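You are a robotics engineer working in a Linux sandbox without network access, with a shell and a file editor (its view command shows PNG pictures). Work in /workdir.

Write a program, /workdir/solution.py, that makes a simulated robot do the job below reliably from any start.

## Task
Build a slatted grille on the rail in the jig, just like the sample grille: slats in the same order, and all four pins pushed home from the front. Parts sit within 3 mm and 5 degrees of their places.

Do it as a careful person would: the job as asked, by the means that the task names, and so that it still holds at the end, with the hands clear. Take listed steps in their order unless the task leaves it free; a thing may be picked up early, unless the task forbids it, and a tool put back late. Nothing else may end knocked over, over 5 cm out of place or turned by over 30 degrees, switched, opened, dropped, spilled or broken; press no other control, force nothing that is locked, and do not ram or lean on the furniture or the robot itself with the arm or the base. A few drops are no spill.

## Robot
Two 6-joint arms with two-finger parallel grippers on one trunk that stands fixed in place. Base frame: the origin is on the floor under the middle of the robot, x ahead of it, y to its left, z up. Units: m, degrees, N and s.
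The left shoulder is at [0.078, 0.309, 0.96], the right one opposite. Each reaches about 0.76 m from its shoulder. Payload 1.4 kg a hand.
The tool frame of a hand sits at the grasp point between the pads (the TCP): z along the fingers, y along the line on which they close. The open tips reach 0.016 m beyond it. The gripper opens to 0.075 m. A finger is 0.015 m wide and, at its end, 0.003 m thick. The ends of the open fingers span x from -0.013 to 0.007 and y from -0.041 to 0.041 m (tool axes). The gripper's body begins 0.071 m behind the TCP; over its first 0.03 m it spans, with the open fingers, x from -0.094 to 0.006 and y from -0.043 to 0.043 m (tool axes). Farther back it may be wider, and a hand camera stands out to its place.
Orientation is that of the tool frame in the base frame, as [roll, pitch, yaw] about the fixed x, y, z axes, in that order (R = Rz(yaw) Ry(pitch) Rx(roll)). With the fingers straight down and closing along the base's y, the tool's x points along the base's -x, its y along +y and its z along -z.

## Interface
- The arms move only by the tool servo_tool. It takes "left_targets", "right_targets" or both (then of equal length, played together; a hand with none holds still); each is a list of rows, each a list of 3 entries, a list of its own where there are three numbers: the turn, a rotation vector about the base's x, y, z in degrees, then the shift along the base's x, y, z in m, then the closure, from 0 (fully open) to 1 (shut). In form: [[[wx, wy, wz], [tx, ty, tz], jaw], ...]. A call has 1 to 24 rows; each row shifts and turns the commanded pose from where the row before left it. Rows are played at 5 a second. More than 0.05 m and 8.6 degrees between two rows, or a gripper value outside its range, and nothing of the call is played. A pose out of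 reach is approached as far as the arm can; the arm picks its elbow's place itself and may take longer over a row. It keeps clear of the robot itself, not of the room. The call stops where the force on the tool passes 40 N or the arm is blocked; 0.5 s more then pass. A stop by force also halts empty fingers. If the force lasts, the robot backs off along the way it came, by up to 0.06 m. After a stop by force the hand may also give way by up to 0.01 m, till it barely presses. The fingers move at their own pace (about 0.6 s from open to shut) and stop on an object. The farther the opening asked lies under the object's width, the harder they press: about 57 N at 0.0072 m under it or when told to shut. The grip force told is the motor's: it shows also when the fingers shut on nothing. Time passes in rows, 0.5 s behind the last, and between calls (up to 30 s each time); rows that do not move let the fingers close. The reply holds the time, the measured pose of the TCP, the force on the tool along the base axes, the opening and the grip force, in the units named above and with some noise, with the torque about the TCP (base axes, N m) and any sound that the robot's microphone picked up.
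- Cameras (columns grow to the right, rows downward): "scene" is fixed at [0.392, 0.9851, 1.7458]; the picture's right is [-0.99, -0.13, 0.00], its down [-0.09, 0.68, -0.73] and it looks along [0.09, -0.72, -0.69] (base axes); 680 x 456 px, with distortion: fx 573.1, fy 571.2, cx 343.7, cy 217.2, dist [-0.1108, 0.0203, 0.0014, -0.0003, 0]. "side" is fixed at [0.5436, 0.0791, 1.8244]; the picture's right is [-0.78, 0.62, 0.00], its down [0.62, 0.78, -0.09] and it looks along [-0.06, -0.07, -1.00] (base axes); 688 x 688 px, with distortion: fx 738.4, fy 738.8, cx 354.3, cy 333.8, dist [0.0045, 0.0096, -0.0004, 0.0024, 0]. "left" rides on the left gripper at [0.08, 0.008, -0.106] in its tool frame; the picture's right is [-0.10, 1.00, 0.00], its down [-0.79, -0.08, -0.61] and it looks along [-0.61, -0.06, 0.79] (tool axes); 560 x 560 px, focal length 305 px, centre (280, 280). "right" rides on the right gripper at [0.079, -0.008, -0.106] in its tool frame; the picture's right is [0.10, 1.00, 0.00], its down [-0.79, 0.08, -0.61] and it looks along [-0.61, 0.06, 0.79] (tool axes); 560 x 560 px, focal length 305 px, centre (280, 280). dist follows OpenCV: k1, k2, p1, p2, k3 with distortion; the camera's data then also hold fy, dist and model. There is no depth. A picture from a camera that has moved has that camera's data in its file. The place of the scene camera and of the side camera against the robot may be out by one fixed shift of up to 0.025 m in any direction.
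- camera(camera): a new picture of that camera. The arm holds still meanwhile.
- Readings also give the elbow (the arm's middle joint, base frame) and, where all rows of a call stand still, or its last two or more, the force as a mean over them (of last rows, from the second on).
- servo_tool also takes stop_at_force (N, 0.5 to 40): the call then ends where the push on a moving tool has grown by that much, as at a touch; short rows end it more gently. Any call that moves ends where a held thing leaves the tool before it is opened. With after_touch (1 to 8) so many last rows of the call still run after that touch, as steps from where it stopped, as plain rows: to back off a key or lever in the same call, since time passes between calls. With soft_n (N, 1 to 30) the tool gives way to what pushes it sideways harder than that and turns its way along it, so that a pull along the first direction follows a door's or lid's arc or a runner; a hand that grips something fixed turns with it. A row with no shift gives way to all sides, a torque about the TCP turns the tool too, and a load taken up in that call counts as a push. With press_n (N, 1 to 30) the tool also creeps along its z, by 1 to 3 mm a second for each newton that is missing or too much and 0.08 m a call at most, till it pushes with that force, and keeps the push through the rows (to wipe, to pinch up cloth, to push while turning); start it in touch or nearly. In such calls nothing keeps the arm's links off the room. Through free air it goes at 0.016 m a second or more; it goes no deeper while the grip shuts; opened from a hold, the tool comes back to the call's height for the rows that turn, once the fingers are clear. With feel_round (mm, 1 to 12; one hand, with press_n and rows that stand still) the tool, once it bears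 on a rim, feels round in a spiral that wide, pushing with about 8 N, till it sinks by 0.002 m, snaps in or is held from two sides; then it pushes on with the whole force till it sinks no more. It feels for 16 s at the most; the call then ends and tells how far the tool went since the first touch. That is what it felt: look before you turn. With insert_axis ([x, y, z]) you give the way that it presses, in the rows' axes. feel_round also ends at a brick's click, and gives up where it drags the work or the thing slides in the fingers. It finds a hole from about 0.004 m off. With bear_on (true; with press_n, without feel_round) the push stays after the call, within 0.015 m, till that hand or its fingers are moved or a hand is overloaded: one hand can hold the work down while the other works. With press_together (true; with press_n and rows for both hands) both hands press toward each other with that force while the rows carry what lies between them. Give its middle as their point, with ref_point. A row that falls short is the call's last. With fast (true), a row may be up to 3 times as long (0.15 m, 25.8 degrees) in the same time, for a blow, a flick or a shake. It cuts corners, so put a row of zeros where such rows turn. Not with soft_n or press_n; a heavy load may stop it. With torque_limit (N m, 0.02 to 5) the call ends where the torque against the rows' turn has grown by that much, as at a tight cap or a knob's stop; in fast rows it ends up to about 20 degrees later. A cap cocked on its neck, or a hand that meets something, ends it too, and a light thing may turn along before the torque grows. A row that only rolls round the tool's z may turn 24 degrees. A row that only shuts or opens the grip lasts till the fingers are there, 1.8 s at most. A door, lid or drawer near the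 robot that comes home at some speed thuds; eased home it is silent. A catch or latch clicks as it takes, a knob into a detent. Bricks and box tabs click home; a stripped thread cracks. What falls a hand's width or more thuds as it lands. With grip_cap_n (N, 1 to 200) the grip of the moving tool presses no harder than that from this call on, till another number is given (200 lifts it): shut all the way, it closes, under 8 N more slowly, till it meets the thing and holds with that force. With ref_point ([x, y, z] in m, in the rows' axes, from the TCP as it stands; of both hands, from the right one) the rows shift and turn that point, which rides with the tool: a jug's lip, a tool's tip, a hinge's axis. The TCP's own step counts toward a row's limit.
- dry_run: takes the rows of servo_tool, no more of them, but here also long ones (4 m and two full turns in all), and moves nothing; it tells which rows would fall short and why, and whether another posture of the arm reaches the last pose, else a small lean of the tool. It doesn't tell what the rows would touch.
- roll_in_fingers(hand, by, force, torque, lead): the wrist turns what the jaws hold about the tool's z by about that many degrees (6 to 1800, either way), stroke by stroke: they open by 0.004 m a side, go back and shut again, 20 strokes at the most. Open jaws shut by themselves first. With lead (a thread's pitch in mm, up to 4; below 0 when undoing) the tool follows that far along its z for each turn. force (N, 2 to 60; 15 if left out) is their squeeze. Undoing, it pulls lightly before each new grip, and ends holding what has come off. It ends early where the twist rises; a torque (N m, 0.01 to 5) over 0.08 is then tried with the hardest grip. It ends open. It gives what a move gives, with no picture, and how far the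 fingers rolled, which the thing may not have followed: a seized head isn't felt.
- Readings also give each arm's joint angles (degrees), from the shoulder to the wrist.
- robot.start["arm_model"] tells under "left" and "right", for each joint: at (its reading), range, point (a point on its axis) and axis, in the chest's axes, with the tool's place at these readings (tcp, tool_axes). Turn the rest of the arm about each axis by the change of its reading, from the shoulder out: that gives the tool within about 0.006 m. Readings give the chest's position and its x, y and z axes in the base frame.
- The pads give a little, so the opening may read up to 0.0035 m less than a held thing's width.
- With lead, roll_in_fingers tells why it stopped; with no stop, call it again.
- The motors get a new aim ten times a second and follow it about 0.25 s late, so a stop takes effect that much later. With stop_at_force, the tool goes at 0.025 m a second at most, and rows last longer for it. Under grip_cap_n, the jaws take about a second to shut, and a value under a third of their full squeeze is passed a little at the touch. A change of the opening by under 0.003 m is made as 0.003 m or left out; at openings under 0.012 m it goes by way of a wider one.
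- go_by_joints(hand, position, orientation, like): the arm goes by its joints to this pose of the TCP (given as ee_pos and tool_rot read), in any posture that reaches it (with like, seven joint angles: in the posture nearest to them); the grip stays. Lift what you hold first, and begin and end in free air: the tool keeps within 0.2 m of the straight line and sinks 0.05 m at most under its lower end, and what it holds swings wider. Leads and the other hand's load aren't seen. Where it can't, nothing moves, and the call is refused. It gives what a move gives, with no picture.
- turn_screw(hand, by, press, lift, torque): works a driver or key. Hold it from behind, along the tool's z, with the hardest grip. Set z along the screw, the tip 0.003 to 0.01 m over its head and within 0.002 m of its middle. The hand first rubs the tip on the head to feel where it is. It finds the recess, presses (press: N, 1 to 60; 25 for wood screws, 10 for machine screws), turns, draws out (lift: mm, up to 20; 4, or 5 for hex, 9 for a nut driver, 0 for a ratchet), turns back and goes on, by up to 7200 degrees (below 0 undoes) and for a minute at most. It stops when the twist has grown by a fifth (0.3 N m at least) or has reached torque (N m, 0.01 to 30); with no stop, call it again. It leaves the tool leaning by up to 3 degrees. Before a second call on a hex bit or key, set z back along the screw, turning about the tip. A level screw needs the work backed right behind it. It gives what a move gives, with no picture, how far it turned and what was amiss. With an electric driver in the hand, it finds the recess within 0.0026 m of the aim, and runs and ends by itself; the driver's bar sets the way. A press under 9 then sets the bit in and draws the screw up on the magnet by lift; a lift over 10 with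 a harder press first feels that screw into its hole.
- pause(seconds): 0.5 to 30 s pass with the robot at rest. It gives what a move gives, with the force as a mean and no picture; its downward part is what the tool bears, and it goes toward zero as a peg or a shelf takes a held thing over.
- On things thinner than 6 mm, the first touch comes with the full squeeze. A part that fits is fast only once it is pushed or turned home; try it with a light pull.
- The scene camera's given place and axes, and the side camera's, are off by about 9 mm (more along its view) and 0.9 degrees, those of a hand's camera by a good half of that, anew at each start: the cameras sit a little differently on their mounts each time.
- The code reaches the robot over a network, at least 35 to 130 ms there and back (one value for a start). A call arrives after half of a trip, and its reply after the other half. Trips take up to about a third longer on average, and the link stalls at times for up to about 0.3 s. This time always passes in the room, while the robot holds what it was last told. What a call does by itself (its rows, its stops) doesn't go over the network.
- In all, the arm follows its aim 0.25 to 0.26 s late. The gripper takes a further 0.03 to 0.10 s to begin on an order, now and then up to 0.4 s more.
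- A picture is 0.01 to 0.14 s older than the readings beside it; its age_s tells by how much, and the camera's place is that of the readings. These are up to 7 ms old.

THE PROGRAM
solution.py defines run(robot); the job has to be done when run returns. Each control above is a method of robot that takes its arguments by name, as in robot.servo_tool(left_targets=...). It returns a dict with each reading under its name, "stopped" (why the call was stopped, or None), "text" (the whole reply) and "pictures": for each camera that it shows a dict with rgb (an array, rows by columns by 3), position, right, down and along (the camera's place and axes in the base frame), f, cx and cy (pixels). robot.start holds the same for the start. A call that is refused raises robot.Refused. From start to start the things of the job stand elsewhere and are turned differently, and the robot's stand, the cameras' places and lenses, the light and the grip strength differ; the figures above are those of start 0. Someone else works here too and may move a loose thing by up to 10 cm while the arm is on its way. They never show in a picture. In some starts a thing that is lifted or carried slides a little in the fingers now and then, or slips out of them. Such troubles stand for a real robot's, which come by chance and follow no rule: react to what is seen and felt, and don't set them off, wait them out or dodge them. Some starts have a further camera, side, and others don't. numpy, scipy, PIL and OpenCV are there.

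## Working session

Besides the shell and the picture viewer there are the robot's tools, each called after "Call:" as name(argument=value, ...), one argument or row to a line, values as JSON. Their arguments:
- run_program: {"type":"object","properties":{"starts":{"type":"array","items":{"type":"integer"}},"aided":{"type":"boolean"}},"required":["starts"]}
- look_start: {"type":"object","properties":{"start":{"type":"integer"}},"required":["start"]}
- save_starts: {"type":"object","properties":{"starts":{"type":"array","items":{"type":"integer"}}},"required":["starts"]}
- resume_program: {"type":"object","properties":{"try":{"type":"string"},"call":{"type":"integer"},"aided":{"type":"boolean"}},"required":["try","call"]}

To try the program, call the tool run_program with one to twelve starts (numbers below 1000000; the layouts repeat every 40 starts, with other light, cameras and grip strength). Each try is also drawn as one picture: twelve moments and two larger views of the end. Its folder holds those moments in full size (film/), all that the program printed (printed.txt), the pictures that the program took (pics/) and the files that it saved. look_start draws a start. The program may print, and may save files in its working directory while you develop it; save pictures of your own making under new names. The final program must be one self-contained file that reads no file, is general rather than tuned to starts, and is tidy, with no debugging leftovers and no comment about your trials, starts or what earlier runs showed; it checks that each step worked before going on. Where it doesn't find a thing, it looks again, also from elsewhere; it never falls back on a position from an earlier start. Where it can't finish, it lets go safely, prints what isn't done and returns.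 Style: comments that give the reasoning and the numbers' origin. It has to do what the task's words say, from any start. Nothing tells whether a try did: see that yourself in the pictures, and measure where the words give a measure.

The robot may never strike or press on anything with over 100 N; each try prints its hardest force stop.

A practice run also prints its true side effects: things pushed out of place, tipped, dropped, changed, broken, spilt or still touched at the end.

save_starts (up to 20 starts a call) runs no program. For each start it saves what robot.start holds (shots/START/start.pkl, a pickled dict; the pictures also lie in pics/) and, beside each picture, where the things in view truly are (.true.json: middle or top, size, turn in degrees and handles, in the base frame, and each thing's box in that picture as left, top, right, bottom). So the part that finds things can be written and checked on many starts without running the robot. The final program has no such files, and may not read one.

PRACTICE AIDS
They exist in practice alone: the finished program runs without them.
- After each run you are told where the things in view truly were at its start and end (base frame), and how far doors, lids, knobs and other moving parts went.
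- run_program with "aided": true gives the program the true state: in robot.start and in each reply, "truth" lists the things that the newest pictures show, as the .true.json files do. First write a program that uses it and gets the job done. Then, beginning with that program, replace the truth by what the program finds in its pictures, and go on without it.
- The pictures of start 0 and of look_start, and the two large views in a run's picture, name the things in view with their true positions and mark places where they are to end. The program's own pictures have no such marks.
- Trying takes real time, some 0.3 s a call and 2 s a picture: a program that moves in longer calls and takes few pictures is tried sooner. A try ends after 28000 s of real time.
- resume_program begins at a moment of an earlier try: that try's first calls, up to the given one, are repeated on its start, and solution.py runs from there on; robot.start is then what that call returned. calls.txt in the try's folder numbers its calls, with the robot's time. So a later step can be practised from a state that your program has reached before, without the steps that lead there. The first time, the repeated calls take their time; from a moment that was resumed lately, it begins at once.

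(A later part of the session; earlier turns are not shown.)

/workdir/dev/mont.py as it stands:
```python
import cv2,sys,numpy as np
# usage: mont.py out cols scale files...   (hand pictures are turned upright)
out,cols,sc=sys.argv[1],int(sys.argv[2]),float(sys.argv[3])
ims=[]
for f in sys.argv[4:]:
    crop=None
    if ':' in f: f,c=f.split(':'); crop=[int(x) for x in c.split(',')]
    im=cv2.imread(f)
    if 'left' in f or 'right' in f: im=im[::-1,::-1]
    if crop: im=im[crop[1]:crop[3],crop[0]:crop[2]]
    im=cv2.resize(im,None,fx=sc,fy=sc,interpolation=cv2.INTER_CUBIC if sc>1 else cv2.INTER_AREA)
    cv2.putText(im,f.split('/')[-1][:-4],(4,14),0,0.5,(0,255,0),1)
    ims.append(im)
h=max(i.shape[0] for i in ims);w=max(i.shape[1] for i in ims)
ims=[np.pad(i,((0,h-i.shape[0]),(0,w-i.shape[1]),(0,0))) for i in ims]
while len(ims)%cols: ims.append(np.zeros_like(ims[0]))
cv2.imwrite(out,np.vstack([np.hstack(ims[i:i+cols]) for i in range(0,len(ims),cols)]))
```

```bash
cd /workdir && cat src/85_build.py; cat dev/dbg.py
```

```text
# ----------------------------------------------------------------------------
# Building the grille. Places are poses on the jig, and spots are points there in mm.
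# ----------------------------------------------------------------------------

STILE_TOP = RAIL_TOP + 2 * SHOULDER
GROOVE_Y = 82  # the grooves' bottoms, flush with the tenons' inner faces


def moved(T, mm):
    return shifted(T, np.multiply(mm, MM))


def give(spot, way):
    """How far the loose frame yields at a spot: its tenons have 0.7 mm of play over their length."""
    return max(0, spot[2] - RAIL_TOP) * 0.7 / TENON * way[0]


def stile_place(side):
    return moved(spin(X, 90 * side), (0, side * STILE_Y, RAIL_TOP + SHOULDER))


def slat_place(kind, left, right, beyond=-1):
    """A slat with its ends' lower corners at two heights, its left end that far beyond its groove."""
    T = moved(spin(X, np.arcsin((left - right) * MM / (2 * kind.half[1])) / DEG), Z * (left + right) / 2)
    T = T @ pose(Z * kind.half[2])
    return moved(T, Y * (GROOVE_Y + beyond - at(T, kind.shape.corners)[:, 1].max() / MM))


def rail_place(left=STILE_TOP, right=STILE_TOP):
    """The top rail with the mouths of its mortises at two heights."""
    T = moved(spin(X, np.arcsin((left - right) / (2 * JOINT_Y)) / DEG), Z * (left + right) / 2)
    return T @ pose(Z * RAIL.half[2])


def pin_place(side, height):
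    return moved(spin(Y, -90), (-9, side * JOINT_Y, height))


class Builder(Hands):
    # A peck, row by row: the tip's depth in a hole (mm), and the share of the force behind it.
    PECK = np.array([-2, -5, -7, -7, -7, -6, -4.5, -3, -2, -1, 0, 1, 2, 2, 2, 2, 2, 2])
    PRESS = np.r_[np.zeros(12), 0.25, 0.5, 0.75, 1, 1, 1]

    def spot(self, mm):
        return at(self.jig.place(), np.multiply(mm, MM))

    def tool_for(self, part, place):
        return self.jig.place() @ np.array(place) @ inv(part.state)

    def miss(self, part, place, spots):
        """How far (mm) those bits of the part that should be at the spots are from there."""
        T = inv(self.jig.place()) @ part.place() @ inv(place)
        return at(T, np.multiply(spots, MM)) / MM - spots

    def stand(self, rock=0.0):
        """What is built rocks on its feet (degrees) while it is touched, and else stands straight."""
        built = [part for part in self.parts if part.built]
        if built:
            for part in built:
                part.put(self.jig.place() @ part.home, doubt(0.7, 0.3), self.jig)
            sway = np.ravel([adjoint(inv(part.home) @ pose(Z * RAIL_TOP * MM))[:, 4] for part in built]) * rock * DEG
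            self.belief.loosen(np.ravel([part.index for part in built]), np.outer(sway, sway))

    def bring(self, part, stations, watched):
        """Fetches the part and carries it to the first station. The other hand's camera goes to
        watch some spots from its side, and both cameras measure where the part is."""
        self.stand()
        for _ in range(3):
            self.fetch(part, stations)
            arm, other, hold = part.parent, self.other(part.parent), part.state
            postures = arm.solve(self.tool_for(part, stations))
            self.make_way(arm, postures)
            self.travel(arm, postures[0])
            self.view(self.spot(watched), 0.16, (-0.4, other.side, 0.7), 30, [other], [part], postures)
            self.check_hold(arm, other)
            if apart(hold, part.state) < 8 * MM:
                return
        raise Trouble(f"the {part.kind.name} keeps sliding in the fingers")

    def lead(self, part, place, step=4, shake=0.3):
        self.glide(part.parent, self.tool_for(part, place), step * MM, shake)

    def bear(self, part, places, spot, force, shares, shake=0.35):
        """Leads the part through places, or holds it at one, while it pushes at the spot with
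        shares of the force."""
        arm = part.parent
        tools = np.broadcast_to(self.tool_for(part, places), (len(shares), 4, 4))
        self.slide(arm, tools, shake, np.outer(shares, arm.leaning(self.spot(spot), force)))

    def check_touch(self, part):
        self.stand(rock=1)
        self.check_hold(part.parent, self.other(part.parent))
        self.stand()

    def seek(self, part, touch, spot, force, axes, pivot=None):
        """Works a tip of the part into its hole. At the place touch, the tip is in the hole's
        mouth, at the spot. The arm is good to 2 mm or so and a hole takes the tip from 1 mm off,
        so the tip pecks about along two axes till it sinks. A pivot is an end that is in already."""
        way, axes, offset = unit(force), np.array(axes), np.zeros(3)

        def displaced(mm):
            if pivot is None:
                return moved(touch, mm)
            turn = np.cross(np.subtract(spot, pivot), mm) / norm(np.subtract(spot, pivot)) ** 2
            return moved(turned(touch, turn, np.multiply(pivot, MM)), Y * mm)

        # Pushed from the front, the frame first gives way. The arm is stiff in that direction,
        # so there it can simply go on.
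        depths = self.PECK - give(spot, way) * ramp(self.PECK, 0, -7) + 4 * way[0] * self.PRESS
        if pivot is None:
            self.settle(part.parent, self.tool_for(part, displaced(depths.min() * way)))
        for peck in range(24):
            # A sunflower's pattern: the golden angle, and equal areas out to 2 mm.
            aim = 0.6 * np.sqrt(peck % 12) * np.array([np.cos(2.4 * peck), np.sin(2.4 * peck)]) @ axes
            first = 0 if peck else 4
            self.bear(part, [displaced(aim + offset + way * mm) for mm in depths[first:]], spot, force,
                      self.PRESS[first:])
            miss = self.miss(part, touch, spot)
            log("  PECK", peck, aim.round(1), offset.round(1), miss.round(1))  #DBG
            if miss @ way > 5 or peck % 4 == 3:
                self.bear(part, displaced(way * min(miss @ way - 1, 8)), spot, way, [0.6, 0.3, 0.3], 0)
                self.check_touch(part)
                miss = self.miss(part, touch, spot)
                log("  SEEN", miss.round(1))  #DBG
                if miss @ way > 2.5 and norm(np.cross(miss, way)) < 6:
                    return
            else:
                offset = np.clip(offset + 0.5 * axes @ (aim - miss) @ axes, -4, 4)
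        raise Trouble(f"the {part.kind.name} didn't go in")

    def sink(self, part, place, spots, force, enough):
        """Leads a part that has found its way in on to a place, and works it there if it sticks."""
        way = unit(force)
        for effort in (1, 2, 4):
            self.lead(part, place, 7)
            self.bear(part, place, np.mean(spots, 0), effort * force, [0.4, 0.8, 1, 1, 1, 1, 0.5, 0, 0], 0.2 + 0.15 * effort)
            log("  SINK", effort, self.miss(part, place, spots).round(1).tolist())  #DBG
            if np.min(self.miss(part, place, spots) @ way) > -enough:
                return
            self.check_touch(part)
        raise Trouble(f"the {part.kind.name} sticks")

    def leave(self, part, home, spare, spots, way):
        """Lets go of a part, draws the hand out to the front, and sees the part home."""
        self.let_go(part.parent, spare * MM, X)
        part.home = home
        self.see_home(part, spots, way, always=part.kind is PIN)

    def proud(self, part, spots, way):
        """Measures how far (mm) the spots of a part in the grille still have to go along the way."""
        slack = doubt(0.7 + 1.8 * np.abs(way), 3 if part.kind is PIN else 1, level(part.home))
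        for toward in (None, (-1, 0.8, 0.5), (-1, -0.8, 0.5)):
            eyes = [self.view(self.spot(spots), 0.16, toward, 25, of=[part])] if toward else self.arms
            self.stand()
            part.put(self.jig.place() @ moved(part.home, -way), slack, self.jig)
            agreement = self.confirm([self.look(eye) for eye in eyes], part, 6 * slack)
            miss = self.miss(part, part.home, spots)
            log("  PROUD", part.kind.name, round(agreement, 2), miss.round(1).tolist())  #DBG
            if agreement > 0.5 and np.abs(np.cross(miss, way)).max() < 4:
                return -miss @ way
        self.lose(part)

    def see_home(self, part, spots, way, always=False):
        """Pushes a part until it is seen to be home: lightly for the last millimetres, since the
        joints are loose, and harder only while it is beyond the 3 mm that the task allows."""
        for force, enough in ((3, -np.inf if always else 1.8), (5, 2), (10, 2.8), (20, 3), (None, 3)):
            proud = self.proud(part, spots, way)
            part.built = True
            if proud.max() < enough:
                log("SET", part.kind.name)  #DBG
                return
            if force:
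                self.push(part, spots[proud.argmax()], force * way, max(0, proud.max()))
        raise Stuck(f"the {part.kind.name} won't go home")

    def push(self, part, spot, force, proud):
        """Pushes with shut fingertips on a part in the grille, which stands proud (mm) of the spot."""
        way = unit(force)
        tools, slant = self.fingertips(self.spot(spot - way * (proud + 6)), way, 20000)
        options = []
        for arm in self.arms:
            space = self.space(arm, alone=True)
            postures = arm.solve(np.stack([tools, shifted(tools, -way * self.HOVER / 2)], 1))
            costs = (slant / (20 * DEG)) ** 2 + self.strain(arm, postures).max(1) + 4 * stride(postures[:, 1], arm.q)
            options += itertools.islice(
                ((costs[i], arm, tools[i]) for i in cheapest(costs)
                 if arm.clearance(space, postures[i, 0], 2 * MM, 0) >= 2 * MM
                 and all(space.clearance(arm.shapes(q, 0)[2:-1], 0.015) >= 0.015 for q in postures[i])), 1)
        if not options:
            raise Trouble(f"no way to push the {part.kind.name}")
        cost, arm, tool = min(options, key=lambda option: option[0])
        log("PUSH", arm.name, round(cost, 1), tool[:3, 2].round(2), (arm.solve(tool) / DEG).round())  #DBG
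        before, home = shifted(tool, -way * self.HOVER / 2), moved(tool, way * (proud + 7 + give(spot, way)))
        arm.opening = 0
        self.make_way(arm, [arm.solve(tool)])
        self.travel(arm, arm.solve(before))
        self.look(arm)
        self.settle(arm, tool)
        self.glide(arm, home, 2 * MM, 0.3)
        self.slide(arm, [home] * 9, 0, np.outer([0.3, 0.6, 1, 1, 1, 1, 0.5, 0, 0], arm.leaning(self.spot(spot), force)))
        log("  PUSHED", ((arm.place() - home)[:3, 3] / MM).round(1))  #DBG
        self.glide(arm, tool, 2 * MM)  # slowly, so that the frame doesn't fall forward
        self.glide(arm, before)

    # --- the parts

    def set_stile(self, part, side):
        home, mouth = stile_place(side), np.array([0, side * JOINT_Y, RAIL_TOP])
        touch = moved(home, Z * TENON)
        self.bring(part, [moved(touch, (0, -side * 18, 14)), touch, home], mouth + np.outer((0, 60, 120, 180), Z))
        self.seek(part, touch, mouth, -2.5 * Z, (X, Y))
        self.sink(part, home, [mouth], -4 * Z, 4)
        self.leave(part, home, 16, mouth + [Z * (2 * SHOULDER + TENON)], -Z)

    def set_slat(self, part, stack):
        """A slat is only 2 mm shorter than the gap between the tenons, so it goes in aslant:
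        first its left end, along that tenon's face, and then its right."""
        place = functools.partial(slat_place, part.kind)
        top, low = STILE_TOP, max(STILE_TOP - 35, stack + 4)
        edge = np.array([(0, y, stack + 2 * part.kind.half[2] / MM) for y in (55, -55)])
        self.bring(part, [place(top + 40, top + 71, -4), place(low, top + 25), place(stack + 10, stack + 10)],
                   [(0, y, top + z) for y in (-78, 78) for z in (0, 25)])
        self.lead(part, place(top + 12, top + 43, -4), 6)
        self.seek(part, place(top, top + 31, 2), (0, 78, top), -2 * Z, (X, 0 * Y))
        self.lead(part, place(low, top + 25, 2))
        self.lead(part, place(low, top + 9, 2))
        self.seek(part, place(low, top, 0), (0, -79, top), -2 * Z, (X, Y), (0, 78, low))
        self.lead(part, place(low, low))
        # The lower finger is 3 mm thick; the slat drops by that when it is let go.
        self.sink(part, place(stack + 2, stack + 2), edge, -Z, 5)
        self.leave(part, place(stack, stack), 5, edge, -Z)

    def set_rail(self, part):
        tips = STILE_TOP + TENON
        left, right = (np.array([0, side * JOINT_Y, tips]) for side in (1, -1))
        back = np.array([(0, y, STILE_TOP + 2 * RAIL.half[2] / MM) for y in (80, -80)])
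        self.bring(part, [rail_place(tips + 20, tips + 30), rail_place(STILE_TOP + 8, STILE_TOP + 8)],
                   [mouth + Z * mm for mouth in (left, right) for mm in (-15, 35)])
        self.seek(part, rail_place(tips, tips + 12), left, -2.5 * Z, (X, Y))
        self.seek(part, rail_place(tips - 8, tips), right, -2.5 * Z, (X, Y), left - 8 * Z)
        self.sink(part, rail_place(STILE_TOP + 3, STILE_TOP + 3), back, -2 * Z, 6)
        self.leave(part, rail_place(), 5, back, -Z)

    def set_pin(self, part, side, height):
        """The fingers that hold a pin's head meet the rail before that does, so it is let go short
        of home and pushed the rest of the way."""
        home, mouth = pin_place(side, height), np.array([-9, side * JOINT_Y, height])
        self.bring(part, [moved(home, -40 * X), moved(home, -6 * X)], mouth - np.outer((0, 25, 45), X))
        self.seek(part, moved(home, (give(mouth, X) - 17) * X), mouth, 1.5 * X, (Y, Z))
        self.sink(part, moved(home, (give(mouth, X) - 3) * X), [mouth], 2 * X, 5)
        self.lead(part, moved(home, -3 * X), 2, 0)
        self.leave(part, home, 8, mouth - [9 * X], X)


# ----------------------------------------------------------------------------
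# The job
# ----------------------------------------------------------------------------

class Job(Builder):
    TRIES = 6

    def persist(self, step, *details):
        """Does a step, and after a trouble does it again."""
        for attempt in range(self.TRIES):
            try:
                if attempt:
                    self.back_out(attempt % 2 == 0)
                return step(*details)
            except (Trouble, self.robot.Refused) as trouble:
                log("TROUBLE", trouble, ">".join(f.name for f in traceback.extract_tb(trouble.__traceback__)[-4:]))  #DBG
                checkpoint(self, "trouble")  #DBG
                if isinstance(trouble, Stuck) or attempt == self.TRIES - 1:
                    raise Trouble(trouble) from None

    def back_out(self, afresh):
        """Draws the hands straight away from the grille. Afresh, they put down what they hold."""
        grille = Space([(body.shape, body.place()) for body in self.bodies() if body.built or body is self.jig])
        for arm in self.arms:
            part = arm.held
            shapes = [(part.shape, part.place())] if part else arm.shapes(arm.q, arm.width)[:2]
            way = Z if part and part.kind is not PIN else -X
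            far = next((far for far in np.arange(0, 0.25, 0.01) if grille.clearance(
                [(shape, shifted(T, way * far)) for shape, T in shapes], 0.012, bench=0) >= 0.012), 0)
            if far:
                self.glide(arm, shifted(arm.aim(), way * far), 5 * MM, 0.3)
            if part and afresh:
                self.put_down(part)

    def add(self, kind, count, step, *details):
        """Builds in a part of a kind, so that the grille has that count of parts."""
        if sum(part.built for part in self.parts) < count:
            for part in self.missing(kind):
                self.find_again(part)
            stock = [part for part in self.parts if part.kind is kind and not part.built]
            # What is held comes first, then what lies about, then what is nearest the robot.
            step(min(stock, key=lambda part: (part.parent not in self.arms, part.parent in self.fixtures,
                                              part.place()[0, 3])), *details)
            checkpoint(self, "part")  #DBG

    def check_pin(self, pin):
        """Pushing one pin may have worked another one out."""
        head = at(pin.home, [9 * MM * Z]) / MM
        self.view(self.spot(head), 0.14, (-0.5, -np.sign(head[0, 1]), 0.5), 30, of=[pin])
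        self.see_home(pin, head, X)

    def build(self):
        self.persist(self.find_fixtures)
        order = self.persist(self.read_sample)
        self.order = order  #DBG
        self.persist(self.find_parts)
        checkpoint(self, "survey")  #DBG
        self.assemble(order)

    def assemble(self, order):
        stacks = RAIL_TOP + np.cumsum([0] + [SLAT_WIDTH[material] for material in order])
        steps = [(STILE, self.set_stile, side) for side in (1, -1)]
        steps += [(SLATS[material], self.set_slat, stack) for material, stack in zip(order, stacks)]
        steps += [(RAIL, self.set_rail)]
        # The upper pins go first, since they rock the frame.
        steps += [(PIN, self.set_pin, side, height)
                  for height in (STILE_TOP + HOLE_DEPTH, RAIL_TOP - HOLE_DEPTH) for side in (1, -1)]
        for count, (kind, *step) in enumerate(steps, 1):
            self.persist(self.add, kind, count, *step)
        for part in sorted(self.parts, key=lambda part: -part.home[2, 3]):
            if part.kind is PIN:
                self.persist(self.check_pin, part)

    def clear_away(self):
        self.back_out(afresh=True)
        for arm in self.arms:
            self.travel(arm, arm.parked)


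def run(robot):
    job = Job(robot)
    try:
        job.build()
        print("The grille is built.")
    except Trouble as trouble:
        undone = [part.kind.name for part in job.parts if not part.built]
        print(f"Not finished: {trouble}. Not built in: {', '.join(undone) or 'nothing else'}.")
    try:
        job.persist(job.clear_away)
    except Trouble as trouble:
        print(f"The hands are not clear: {trouble}.")


# ---- development helpers
import pickle, time, os, traceback
np.set_printoptions(precision=4, suppress=True, linewidth=200)
_LOG = [None]; CALLS = [0]; _T0 = time.time()
def log(*a):
    if _LOG[0] is None: _LOG[0] = open('out.txt', 'w')
    print(f'[{CALLS[0]}]', *a, file=_LOG[0], flush=True)
def mmdeg(t): return np.r_[t[:3] / MM, t[3:] / DEG].round(1)
def log_move(r, arm, n):
    T = arm.read_pose(r)
    log(' mv', arm.name[0], n, f"t={r['time_s']:.0f}", 'err', ((T - arm.command)[:3, 3] / MM).round(1), 'J', ((arm.q - arm.angles(arm.command)) / DEG * 100).round().astype(int),
        'F', r[arm.name + '_wrist_force'], 'w', round(arm.width / MM, 1), r[arm.name + '_grasp_force'], r['stopped'] or '', [l[:150] for l in r['text'].splitlines() if not l.startswith(('time_s', 'left_', 'right_', 'chest')) and 'joints allow' not in l] or '')
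def draw(shot, name):
    E, off, _, tr = shot.debug; sc = 2
    im = cv2.resize(np.ascontiguousarray(np.asarray(shot.raw, np.uint8)[:, :, ::-1]), None, fx=sc, fy=sc, interpolation=cv2.INTER_CUBIC)
    for u, t in zip(E.pixel + off[:, None] * E.across, tr):
        cv2.circle(im, tuple(int(k) for k in np.clip(((u + .5) * sc - .5) * 16, -1e6, 1e6).round()), 14, (0, 255, 0) if t > .4 else (255, 0, 255), -1, cv2.LINE_AA, 4)
    cv2.imwrite(name, im[::-1, ::-1], [cv2.IMWRITE_JPEG_QUALITY, 80])
def log_shot(c, shot, fit):
    nm = lambda t: ''.join(w[:2] for w in t.kind.name.split()) if hasattr(t, 'kind') else 'F'
    new = shot.place(); ch = fit.change; fit.undo(); old = shot.place(); fit.apply(ch); F = pose([0, 0, .15])
    log(' pic', shot.arm.name[0], 'cam', mmdeg(twist_between(old @ F, new @ F)), ' '.join(f'{nm(t)}:{shot.agreement[t]:.2f}' for t in shot.seen if shot.seen[t] > 3))
    draw(shot, f'o{CALLS[0]:04d}.jpg')
class Counted:
    def __init__(s, robot): s.robot = robot; s.start = robot.start; s.Refused = robot.Refused; s.rec = []
    def __getattr__(s, name):
        def call(**k):
            CALLS[0] += 1; r = getattr(s.robot, name)(**k)
            s.rec.append((CALLS[0], name, k, {a: ({n: {x: y for x, y in p.items() if x != 'rgb'} for n, p in b.items()} if a == 'pictures' else b) for a, b in r.items()}))
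            if r.get('truth'): s.truth = r['truth']
            return r
        return call
def checkpoint(c, tag):
    "what resume() needs; the parents are kept as numbers"
    M = c.belief.members; num = lambda m: None if m is None else M.index(m)
    st = [{k: (num(v) if k in ('parent', 'held') else v) for k, v in vars(m).items() if k not in ('belief', 'kind', 'shape')} for m in M]
    extra = {k: v for k, v in vars(c).items() if k in ('order', 'done')}
    pickle.dump((st, c.belief.cov, extra), open(f'cp{CALLS[0]}.pkl', 'wb')); log('CHECKPOINT', tag)
def resume(cls, robot, run, n):
    robot.start = pickle.load(open(f'/workdir/runs/{run}/rec.pkl', 'rb'))[0]; c = cls(robot)
    st, c.belief.cov, extra = pickle.load(open(f'/workdir/runs/{run}/cp{n}.pkl', 'rb')); M = c.belief.members
    for m, d in zip(M, st): vars(m).update({k: (None if v is None else M[v]) if k in ('parent', 'held') else v for k, v in d.items()})
    for a in c.arms: a.opening = float(a.opening)
    vars(c).update(extra); CALLS[0] = n
    for r in c.racks: r.shape = BARE_RACK
    c.fence_in(); return c
def dev(main):
    def run(robot):
        robot = Counted(robot)
        try: main(robot)
        except Exception: log(traceback.format_exc()); print(traceback.format_exc()[-120:])
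        log('real', round(time.time() - _T0), 'cpu', round(time.process_time()), 'MB', __import__('resource').getrusage(0).ru_maxrss // 1000, 'began', time.strftime('%H:%M', time.gmtime(_T0)))
        pickle.dump((robot.start, robot.rec), open('rec.pkl', 'wb'))
    return run
def check(c, truth):
    "compare with the true places (after removing the common shift)"
    D = []
    for t in truth:
        k = [b for b in c.bodies() if b.kind.name.split()[-1] == t['name'].split()[-1] and ('slat' not in t['name'] or b.kind.name == t['name'])]
        D.append(min([b.place()[:3, 3] - t['centre'] for b in k] or [np.ones(3)], key=norm))
    D = np.array(D)[:, :2]; m = np.median(D, 0)
    return (m / MM).round(1), [(t['name'], (d / MM).round()) for t, d in zip(truth, D - m) if norm(d) > 6 * MM]
def pins(c): return [(t['centre'], t.get('tilt')) for t in getattr(c.robot, '__dict__', {}).get('truth', []) if 'pin' in t['name'] or 'top' in t['name']]
```

```bash
cd /workdir && grep -v ' mv ' runs/028_start41/out.txt | sed -n 1,90p | cut -c1-170
```

```text
[1]  pic l cam [-1.   3.2  7.7 -0.2 -0.3 -0.6] F:1.00 F:1.00
[2]  pic r cam [-0.6  7.5 -6.2  0.1  0.   0. ] F:1.00 F:0.98
[2] view left cost 5.7
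[4] spot jig 0.86 [ 0.54 -0.03  0.74]
[4] spot rack 0.92 [0.45 0.24 0.75]
[4] spot pin block 0.91 [0.62 0.24 0.75]
[4]  pic l cam [-0.9  2.4  3.5 -1.3 -0.2 -0.3] F:0.96 F:0.97 ji:0.88 ra:0.92 pibl:0.93
[4] view right cost 6.1
[6] spot sample grille 0.96 [0.69 0.18 0.73]
[6]  pic r cam [ 0.8  0.5 -4.9  0.9 -1.3  0.1] F:1.00 F:0.95 ji:0.94 sagr:0.98 pibl:0.76
[6] view left cost 2.3
[8]  pic l cam [ 1.7  0.9  1.8 -0.4 -0.4  1. ] F:0.97 F:0.95 ji:0.82 sagr:0.95 ra:0.91 pibl:0.96
[8] view right cost 4.2
[10] spot rack 0.92 [ 0.45 -0.3   0.74]
[10]  pic r cam [ 0.   0.1  1.7 -0.3  0.2 -0.2] F:0.92 F:1.00 ji:0.97 sagr:0.97 ra:0.83 ra:0.93 pibl:0.92
[10] view left cost 1.9
[12]  pic l cam [ 0.   2.2 -0.1 -0.2  0.  -0.2] F:0.95 F:0.96 ji:0.96 sagr:0.98 pibl:0.93
[12] view right cost 1.7
[14]  pic r cam [-0.4  1.2 -0.2 -0.1 -0.1 -0.2] F:0.93 F:0.93 ji:0.97 sagr:0.96 ra:0.96
[14] view left cost 2.0
[16]  pic l cam [-4.3 -1.6  0.9  0.2 -0.3 -0.2] F:0.97 F:0.97 ji:0.96 sagr:0.90 pibl:0.94
[16] sample [3, 1, 4, 1, 3, 1, 3, 1, 4, 1, 3] 0.49308938
[16] view left cost 1.1
[18]   SURPRISE 0.45 [0.94 0.94 0.94 0.94 0.94]
[18]  pic l cam [-2.8 -5.1 -4.3  0.3 -0.3  0.1] F:0.97 F:0.88 ji:0.98 sagr:0.95 ra:0.83 pibl:0.97
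[18] sample [3, 1, 4, 1, 3, 1, 3, 1, 4, 1, 3] 0.5678174
[18] view left cost 2.1
[20]  pic l cam [-1.7 -1.1 -1.4  0.  -0.3 -0.2] F:0.96 F:0.91 ji:0.94 sagr:0.91 ra:0.90 pibl:0.95
[20] view left cost 2.6
[22]   SURPRISE 0.43 [0.9 0.9 0.9 0.9 0.9]
[22]  pic l cam [-0.1 -4.7  0.9  0.4 -0.1 -0.7] F:0.86 F:0.89 ji:0.93 sagr:0.95 ra:0.86 pibl:0.94
[22]   opt beech slat [0.92 0.92 0.91 0.24] [0.355 0.239 0.758]
[22]   opt beech slat [0.89 0.9  0.87 0.08] [0.393 0.239 0.758]
[22]   opt beech slat [ 0.96  0.97  0.95 -0.02] [0.431 0.239 0.758]
[22]   opt beech slat [ 0.97  0.98  0.97 -0.09] [0.469 0.239 0.758]
[22]   opt beech slat [ 0.96  0.97  0.95 -0.14] [0.506 0.239 0.758]
[22]   opt walnut slat [ 0.31  0.67  0.53 -0.02] [0.392 0.24  0.755]
[22]   opt walnut slat [ 0.39  0.66  0.61 -0.11] [0.43  0.239 0.754]
[22]   opt walnut slat [ 0.56  0.79  0.73 -0.19] [0.468 0.239 0.755]
[22]   opt walnut slat [ 0.63  0.84  0.79 -0.24] [0.507 0.239 0.755]
[22] part beech slat 0.97 [0.469 0.239 0.758]
[22] part beech slat 0.96 [0.506 0.239 0.758]
[22] part beech slat 0.96 [0.431 0.239 0.758]
[22] part beech slat 0.92 [0.355 0.239 0.758]
[22] part beech slat 0.89 [0.393 0.239 0.758]
[22] view right cost 2.8
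[24]  pic r cam [ 0.3  0.6 -0.2 -0.1  0.  -0.1] F:0.97 F:0.96 ji:0.91 sagr:0.99 ra:0.97
[24] view right cost 2.5
[26]  pic r cam [ 1.8  0.2  0.8 -0.1  0.2  0.1] F:1.00 F:1.00 ra:0.94
[26]   opt white slat [0.79 0.93 0.65 0.1 ] [ 0.353 -0.302  0.754]
[26]   opt white slat [ 0.93  0.95  0.91 -0.44] [ 0.391 -0.302  0.754]
[26]   opt white slat [ 0.48  0.97  0.   -0.49] [ 0.429 -0.302  0.754]
[26]   opt white slat [ 0.92  0.97  0.87 -0.51] [ 0.467 -0.302  0.755]
[26]   opt white slat [ 0.87  0.88  0.86 -1.27] [ 0.506 -0.302  0.755]
[26]   opt white slat [ 0.87  0.87  0.86 -1.27] [ 0.506 -0.302  0.755]
[26]   opt white slat [ 0.82  0.84  0.8  -1.42] [ 0.544 -0.302  0.755]
[26]   opt walnut slat [ 0.86  0.87  0.85 -1.27] [ 0.506 -0.302  0.755]
[26]   opt walnut slat [ 0.83  0.85  0.82 -1.42] [ 0.544 -0.302  0.755]
[26] part white slat 0.93 [ 0.391 -0.302  0.754]
[26] part white slat 0.92 [ 0.467 -0.302  0.755]
[26] part white slat 0.87 [ 0.506 -0.302  0.755]
[26] part walnut slat 0.83 [ 0.544 -0.302  0.755]
[26] part white slat 0.79 [ 0.353 -0.302  0.754]
[26] view left cost 1.8
[28]   SURPRISE 0.8 [0.9 0.9 0.9 0.9 0.9]
[28]  pic l cam [ 2.4  1.1  2.5 -0.6  0.3  0.1] F:0.96 F:0.96 ji:0.85 sagr:0.84 ra:0.99 pibl:0.89 besl:1.00
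[28] view left cost 2.3
[30]  pic l cam [ 1.8 -1.5  0.5  0.2  0.2 -0.2] F:0.96 F:0.99 sagr:0.87 ra:1.00 pibl:0.98
[30]   opt pin [ 0.7   0.83  0.56 -0.34] [0.621 0.169 0.76 ]
[30]   opt pin [ 0.69  0.83  0.56 -0.33] [0.621 0.169 0.76 ]
[30]   opt pin [ 0.8   0.87  0.85 -0.47] [0.621 0.214 0.759]
[30]   opt pin [ 0.79  0.85  0.83 -0.49] [0.621 0.214 0.76 ]
[30]   opt pin [ 0.81  0.88  0.8  -0.45] [0.622 0.259 0.759]
[30]   opt pin [ 0.81  0.88  0.81 -0.45] [0.622 0.259 0.759]
[30]   opt pin [ 0.81  0.95  0.9  -0.32] [0.622 0.305 0.758]
[30]   opt pin [ 0.8   0.94  0.9  -0.32] [0.622 0.305 0.758]
[30] part pin 0.81 [0.622 0.305 0.758]
[30] part pin 0.81 [0.622 0.259 0.759]
[30] part pin 0.8 [0.621 0.214 0.759]
[30] part pin 0.7 [0.621 0.169 0.76 ]
[30] view left cost 2.0
[32]  pic l cam [-1.5 -2.9 -0.1  0.6 -0.1  0. ] F:0.97 F:0.96 ji:0.92 sagr:0.89 ra:0.84 ra:0.75 pibl:0.88 besl:0.98 besl:1.00 besl:0.99 besl:0.99 besl:0.98 whsl:0.96 whsl
[32] view right cost 2.8
[34]  pic r cam [ 1.2 -1.7 -2.2  0.5  0.2 -0.1] F:0.96 F:1.00 ji:0.96 sagr:0.88 ra:0.93 pibl:1.00 besl:1.00 besl:0.99 besl:0.99 besl:0.99 pi:0.95 pi:0.97
[34]   opt stile [0.97 0.98 0.97 0.73] [0.373 0.02  0.749]
[34]   opt stile [0.59 0.73 0.46 0.73] [0.37  0.02  0.749]
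[34]   opt stile [0.78 0.84 0.72 0.72] [ 0.458 -0.069  0.749]
[34]   opt stile [0.95 0.97 0.93 0.33] [ 0.458 -0.069  0.749]
[34]   opt stile [0.68 0.7  0.65 0.65] [ 0.455 -0.069  0.753]
[34]   opt stile [0.64 0.67 0.61 0.72] [ 0.454 -0.068  0.753]
```

```bash
cd /workdir && python3 dev/mont.py dev/a.png 2 0.75 runs/028_start41/o0024.jpg runs/028_start41/o0026.jpg; grep -v ' mv ' runs/028_start41/out.txt | sed -n 90,140p | cut -c1-170; cat dev/lib.py
```

```text
[34]   opt stile [0.64 0.67 0.61 0.72] [ 0.454 -0.068  0.753]
[34] part stile 0.97 [0.373 0.02  0.749]
[34] part stile 0.95 [ 0.458 -0.069  0.749]
[34] view left cost 1.2
[36]  pic l cam [-2.1 -1.8 -1.2  0.2 -0.1  0.2] F:0.96 F:0.96 ji:0.91 sagr:0.78 ra:0.84 ra:0.81 pibl:0.95 st:0.95 st:0.97 besl:1.00 besl:1.00 besl:1.00 besl:0.98 besl:0.9
[36] view right cost 1.2
[38]  pic r cam [-0.7  0.3 -0.1  0.  -0.1  0.1] F:0.97 F:0.89 ji:0.96 sagr:0.97 ra:0.84 ra:0.83 pibl:0.78 st:0.94 st:0.97 besl:1.00 besl:0.99 besl:0.98 besl:0.99 besl:1.0
[38]   opt walnut slat [ 0.59  0.89  0.49 -0.4 ] [ 0.449 -0.077  0.743]
[38]   opt walnut slat [ 0.64  0.93  0.54 -0.4 ] [ 0.448 -0.077  0.747]
[38]   opt walnut slat [ 0.69  0.9   0.68 -0.4 ] [ 0.452 -0.06   0.743]
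[38] view left cost 2.6
[40]   SURPRISE 0.42 [0.89 0.9  0.89 0.89 0.9 ]
[40]  pic l cam [ 1.6 -5.4 -2.4  0.1  0.1 -0.2] F:0.91 F:0.98 ji:0.88 sagr:0.96 ra:0.84 ra:0.81 pibl:0.99 st:0.98 st:0.98 besl:0.99 besl:0.76 besl:0.79 besl:0.99 besl:1.0
[40] view right cost 3.7
[42]  pic r cam [-1.2 -1.2 -0.8 -0.  -0.2 -0. ] F:1.00 F:0.96 ji:0.95 sagr:0.94 ra:0.80 pibl:0.75 st:0.98 besl:1.00 besl:0.77 besl:0.92 pi:0.84 pi:0.99 pi:0.97 pi:0.94
[42] view left cost 2.2
[44]  pic l cam [-0.9 -1.9  0.5  0.2 -0.2  0.1] F:0.95 F:0.95 ji:0.95 sagr:0.89 ra:0.82 st:0.97 st:0.98 whsl:0.95 whsl:0.94 whsl:0.95 whsl:0.97 wasl:0.92
[44] view right cost 3.1
[46]  pic r cam [-0.6  0.2 -0.1  0.1 -0.  -0.1] F:0.93 F:0.85 ji:0.92 sagr:0.96 ra:0.90 st:1.00 whsl:1.00 whsl:0.99 whsl:0.67 whsl:1.00 wasl:0.92
[46]   opt top rail [ 0.66  0.73  0.62 -0.33] [ 0.596 -0.314  0.749]
[46]   opt top rail [ 0.86  0.94  0.78 -0.26] [ 0.591 -0.314  0.756]
[46]   opt top rail [ 0.66  0.71  0.62 -0.27] [ 0.591 -0.314  0.756]
[46] part top rail 0.86 [ 0.591 -0.314  0.756]
[46] view left cost 4.5
[48]  pic l cam [ 0.3  0.3  0.   0.2 -0.1  0.1] F:0.92 F:0.91 ji:0.89 sagr:0.69 ra:0.86 ra:0.68 pibl:0.76 st:0.87 st:0.84 tora:0.90 besl:1.00 besl:0.98 besl:0.99 besl:0.9
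[48] view left cost 2.9
[50]  pic l cam [-0.7 -0.6 -0.4  0.1 -0.2 -0.3] F:0.96 F:0.93 ji:0.94 sagr:0.77 ra:0.91 pibl:0.92 st:0.94 st:0.97 besl:1.00 besl:1.00 besl:0.99 besl:0.99 besl:0.97 pi:0.9
[50] view right cost 3.2
[52]  pic r cam [ 1.2  0.4 -1.3  0.1  0.1  0.2] F:0.96 F:0.96 ji:0.93 ra:0.90 tora:1.00 whsl:0.99 whsl:1.00 whsl:0.60 wasl:0.94
[52] view right cost 3.0
[54]  pic r cam [ 0.2 -0.4  0.5  0.1  0.  -0. ] F:1.00 F:1.00 ji:0.96 ra:0.99 st:0.97 st:0.93 tora:1.00 whsl:0.99 whsl:0.30 wasl:0.98
[54] view left cost 2.5
[56]   SURPRISE 0.42 [0.95 0.95 0.95 0.95 0.95]
[56]  pic l cam [-4.9 -5.4 -1.4 -0.  -0.2  0.1] F:0.80 F:0.95 ji:0.97 sagr:0.89 ra:0.96 pibl:0.96 besl:0.99 besl:0.99 pi:1.00 pi:0.90
[56] view left cost 4.0
[58]  pic l cam [-0.6 -1.2  0.5  0.1  0.1 -0.2] F:0.99 F:0.89 ji:0.96 sagr:0.87 ra:0.92 pibl:0.96 besl:0.99 besl:0.98 pi:0.99 pi:1.00 pi:1.00 pi:0.99
[58] view left cost 3.1
[61]   SURPRISE 0.33 [0.94 0.94 0.94 0.94 0.94]
[61]  pic l cam [ 0.3 -5.2 -3.   0.1  0.1 -0.2] F:0.79 F:0.93 ji:0.95 ra:0.85 ra:0.87 st:0.97 st:0.99 besl:0.96 besl:0.98 besl:0.98 besl:0.98 besl:0.99 whsl:0.87 whsl:0.9
[61] view left cost 2.3
[63]  pic l cam [ 0.9 -2.  -0.5  0.4 -0.  -0.1] F:0.88 F:1.00 ji:0.96 ra:0.75 st:0.98 st:0.99 besl:0.96 besl:0.98 besl:1.00 whsl:0.68
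[63] view left cost 2.4
[65]   SURPRISE 0.45 [0.93 0.94 0.93 0.94 0.93]
[65]  pic l cam [ 2.5 -4.5 -1.7 -0.1  0.1  0.1] F:0.75 F:0.91 ji:0.92 ra:0.92 ra:0.88 st:1.00 st:0.97 tora:0.94 besl:0.97 besl:0.98 besl:0.97 besl:0.99 besl:0.99 whsl:0.8
[65] view left cost 1.9
[67]   SURPRISE 0.49 [0.92 0.92 0.92 0.92 0.92]
[67]  pic l cam [ 0.2 -3.7 -1.   0.   0.  -0.1] F:1.00 F:1.00 ji:0.99 ra:0.91 ra:0.84 st:0.98 st:0.98 tora:0.99 besl:0.98 besl:0.95 besl:1.00 besl:0.96 besl:1.00 whsl:0.7
[67] view left cost 5.2
[69]  pic l cam [ 3.4 -1.1 -2.2  0.1  0.4  0.2] F:0.97 F:0.98 ji:0.94 sagr:0.93 pibl:0.99 st:0.99 st:0.90 pi:0.66
[69] view left cost 2.1
[71]   SURPRISE 0.37 [0.95 0.95 0.95 0.95 0.95]
import glob,types,numpy as np,cv2,pickle,os,sys
def source(): return ''.join(open(f).read() for f in sorted(glob.glob('/workdir/src/*.py')))+open('/workdir/dev/dbg.py').read()
_p=f'/tmp/sol_dev.py'; open(_p,'w').write(source())
S=types.ModuleType('S'); sys.modules['S']=S; exec(compile(source(),_p,'exec'),S.__dict__)
def tile(ims,cols,out='/workdir/dev/a.png'):
    ims=list(ims)
    while len(ims)%cols: ims.append(np.zeros_like(ims[0]))
    cv2.imwrite(out,np.vstack([np.hstack(ims[i:i+cols]) for i in range(0,len(ims),cols)]))
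class Done(Exception): pass
class Replay:
    "hands out a run's pictures in order, whatever is asked"
    Refused=RuntimeError
    def __init__(s,run):
        s.dir='/workdir/runs/'+run; s.start,s.rec=pickle.load(open(s.dir+'/rec.pkl','rb')); s.i=0
        F=sorted((f for f in glob.glob(s.dir+'/pics/*.png') if '/000_' not in f),key=lambda f:int(os.path.basename(f).split('_')[0])); s.files=dict(zip([r[0] for r in s.rec if r[1]=='camera'][::-1],F[::-1]))
        d='/tmp/rp/'+run; os.makedirs(d,exist_ok=True); os.chdir(d); S._LOG[0]=None
    def shots(s,c,first=0,last=10**9):
        for n,name,k,r in s.rec:
            if not first<n<=last: continue
            S.CALLS[0]=n
            if name=='camera':
                cam=k['camera']; s.now={'pictures':{cam:dict(r['pictures'][cam],rgb=cv2.imread(s.files[n])[:,:,::-1])}}
                yield c.shoot(c.arms[cam=='right'])
            else: c.take(r)
    def camera(s,camera): return s.now
def wire(shot,scene,sc=3,col=(0,255,0)):
    im=cv2.resize(np.ascontiguousarray(np.asarray(shot.raw,np.uint8)[:,:,::-1]),None,fx=sc,fy=sc,interpolation=cv2.INTER_CUBIC)
    im=(255*(im/255.)**.7).astype(np.uint8)
    for sh,T in scene:
        for so in sh.solids:
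            p=S.at(T,so.probes); p=p[p[:,2]>.02]
            for u in shot.project(p): cv2.circle(im,tuple(int(k) for k in np.clip(((u+.5)*sc-.5)*16,-1e6,1e6)),20,col,-1,cv2.LINE_AA,4)
    return im
def crop(im,u,h):
    im=np.pad(im,((h,h),(h,h),(0,0))); x,y=np.clip(np.int_(u),0,im.shape[0]-2*h); return im[y:y+2*h,x:x+2*h][::-1,::-1]
class Again(Replay):
    "hands out all of a run's replies in order"
    def next(s):
        if s.i>=len(s.rec): raise Done
        n,name,k,r=s.rec[s.i]; s.i+=1; S.CALLS[0]=n
        if name=='camera': cam=k['camera']; return {'pictures':{cam:dict(r['pictures'][cam],rgb=cv2.imread(s.files[n])[:,:,::-1])}}
        return r
    def camera(s,**k): return s.next()
    def servo_tool(s,**k): return s.next()
def at_cp(run,n):
    class B: Refused=RuntimeError
    os.chdir('/tmp'); return S.resume(S.Job,B(),run,n)
```

View /workdir/dev/a.png

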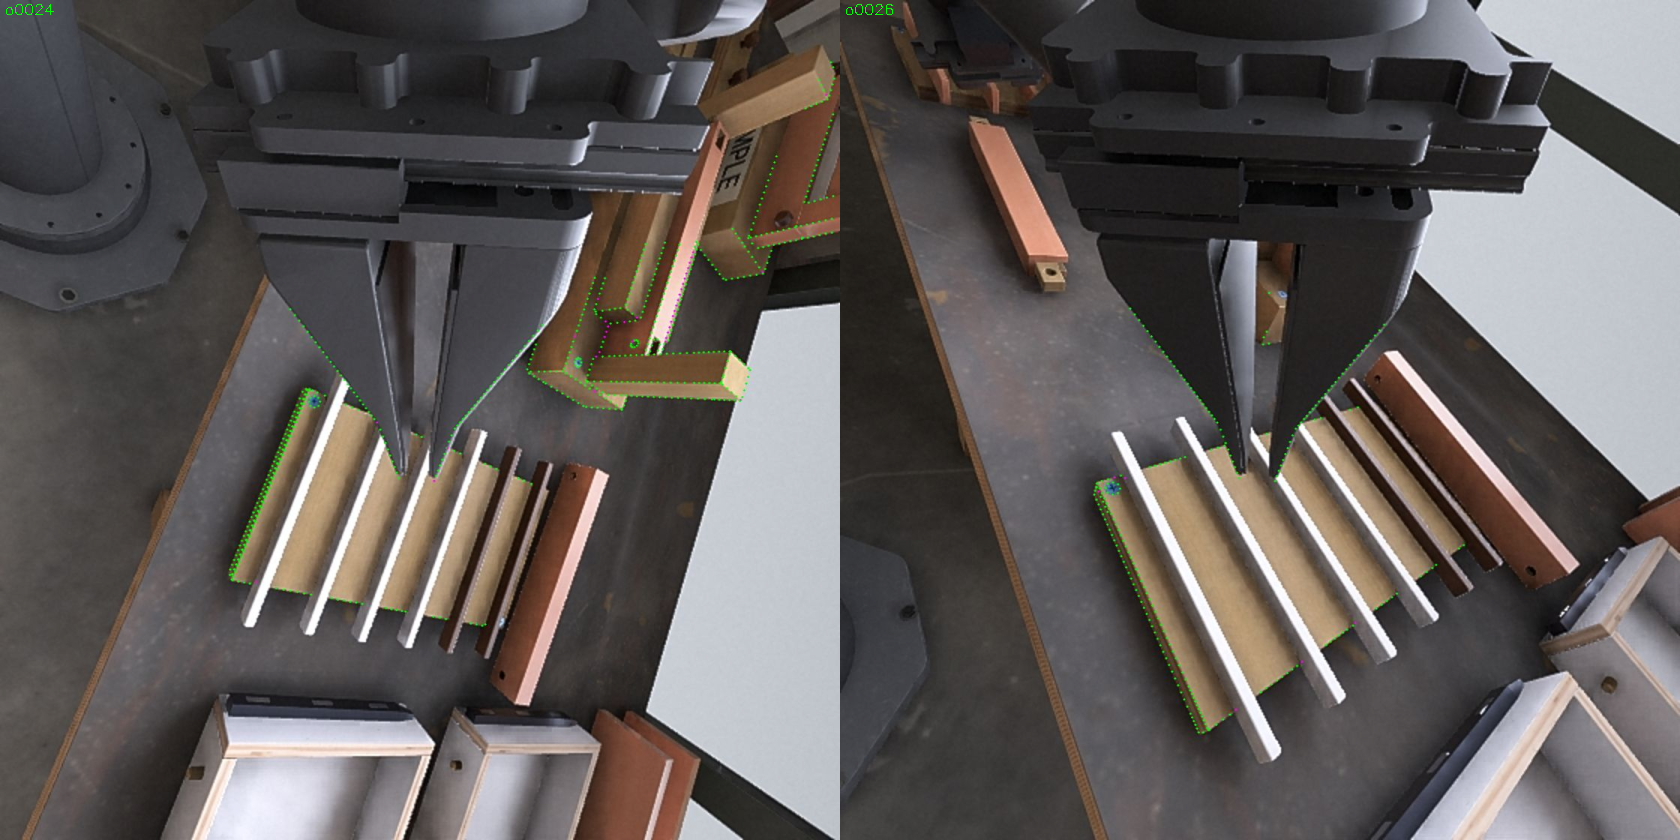

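```bash
cd /workdir && for r in runs/027_* runs/028_*; do echo $r; grep -E 'opt (white|walnut|beech) slat' $r/out.txt | awk -F'[][]' '$2<40 {split($4,a," "); if (a[2]>.8) printf "%s%s:%s/%s ", substr($3,8,2), substr($6,1,6), a[2], a[4]}'; echo; done
```

```text
runs/027_start40
be0.403 :0.84/0.34 be0.44  :0.81/0.05 be0.478 :0.95/-0.12 be0.516 :0.97/-0.16 be0.554 :0.97/-0.18 
runs/027_start42
be0.249 :0.96/0.55 be0.287 :0.98/0.11 be0.325 :0.98/-0.1 be0.363 :0.97/-0.09 be0.401 :0.97/-0.12 wa0.249 :0.87/0.56 wa0.249 :0.87/0.55 wa0.288 :0.87/0.13 wa0.288 :0.87/0.13 wa0.363 :0.87/-0.2 wa0.401 :0.92/-0.23 wh 0.248:0.98/0.33 wh 0.286:0.88/0.33 wh 0.324:0.94/0.05 wh 0.362:0.93/-0.5 wa 0.4  :0.9/-1.43 wa 0.438:0.9/-1.43 
runs/027_start57
be0.298 :0.9/0.34 be0.336 :0.9/0.01 be0.374 :0.97/-0.13 be0.412 :0.96/-0.15 be0.45  :0.96/-0.18 wh 0.296:0.98/0.2 wh 0.334:0.93/-0.34 wh 0.372:0.97/-0.39 wh 0.41 :0.95/-0.42 wa 0.449:0.97/-1.2 wa 0.487:0.96/-1.28 
runs/028_start41
be0.355 :0.92/0.24 be0.393 :0.9/0.08 be0.431 :0.97/-0.02 be0.469 :0.98/-0.09 be0.506 :0.97/-0.14 wa0.507 :0.84/-0.24 wh 0.353:0.93/0.1 wh 0.391:0.95/-0.44 wh 0.429:0.97/-0.49 wh 0.467:0.97/-0.51 wh 0.506:0.88/-1.27 wh 0.506:0.87/-1.27 wh 0.544:0.84/-1.42 wa 0.506:0.87/-1.27 wa 0.544:0.85/-1.42 wa 0.449:0.89/-0.4 wa 0.448:0.93/-0.4 wa 0.452:0.9/-0.4 
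runs/028_start45
wh 0.401:0.85/0.31 wh 0.439:0.96/0.27 wh 0.477:0.96/0.01 wh 0.515:0.97/-0.16 wa 0.553:0.94/-0.91 wa 0.592:0.95/-0.98 be0.404 :0.98/0.33 be0.442 :0.98/0.01 be0.48  :0.97/-0.09 be0.518 :0.97/-0.17 be0.556 :0.97/-0.07 
runs/028_start62
wh 0.299:0.98/0.35 wh 0.337:0.97/-0.05 wh 0.375:0.97/-0.31 wh 0.413:0.97/-0.4 wh 0.451:0.89/-1.19 wh 0.451:0.89/-1.19 wa 0.451:0.94/-1.19 wa 0.489:0.95/-1.13 be0.302 :0.95/0.5 be0.34  :0.97/0.45 be0.378 :0.97/-0.02 be0.416 :0.97/-0.05 be0.454 :0.98/-0.09 
runs/028_start68
wh 0.398:0.98/0.06 wh 0.436:0.97/-0.03 wh 0.474:0.96/-0.13 wh 0.512:0.96/-0.24 wh 0.55 :0.81/-1.07 wa 0.55 :0.95/-1.07 wa 0.588:0.81/-1.15 be0.428 :0.96/0.27 be0.428 :0.97/0.27 be0.466 :0.97/0. be0.505 :0.98/-0.06 be0.542 :0.98/-0.17 be0.361 :0.91/0.4 be0.525 :0.83/-0.4 
runs/028_start80
wh 0.397:0.97/0.18 wh 0.435:0.97/-0.13 wh 0.474:0.82/-0.24 wh 0.511:0.96/-0.4 wh 0.587:0.92/-1.31 wa 0.549:0.89/-1.2 wa 0.587:0.95/-1.31 be0.398 :0.88/0.24 be0.436 :0.93/-0.03 be0.474 :0.93/-0.1 be0.512 :0.97/-0.16 be0.55  :0.97/-0.12 
runs/028_start97
wh 0.299:0.97/0.31 wh 0.337:0.97/-0.04 wh 0.375:0.97/-0.05 wh 0.413:0.97/-0.16 wa 0.451:0.97/-1.01 wa 0.489:0.95/-1.03 be0.299 :0.92/0.53 be0.337 :0.92/0.1 be0.375 :0.98/0.03 be0.413 :0.98/-0.04 be0.451 :0.98/-0.11 
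```

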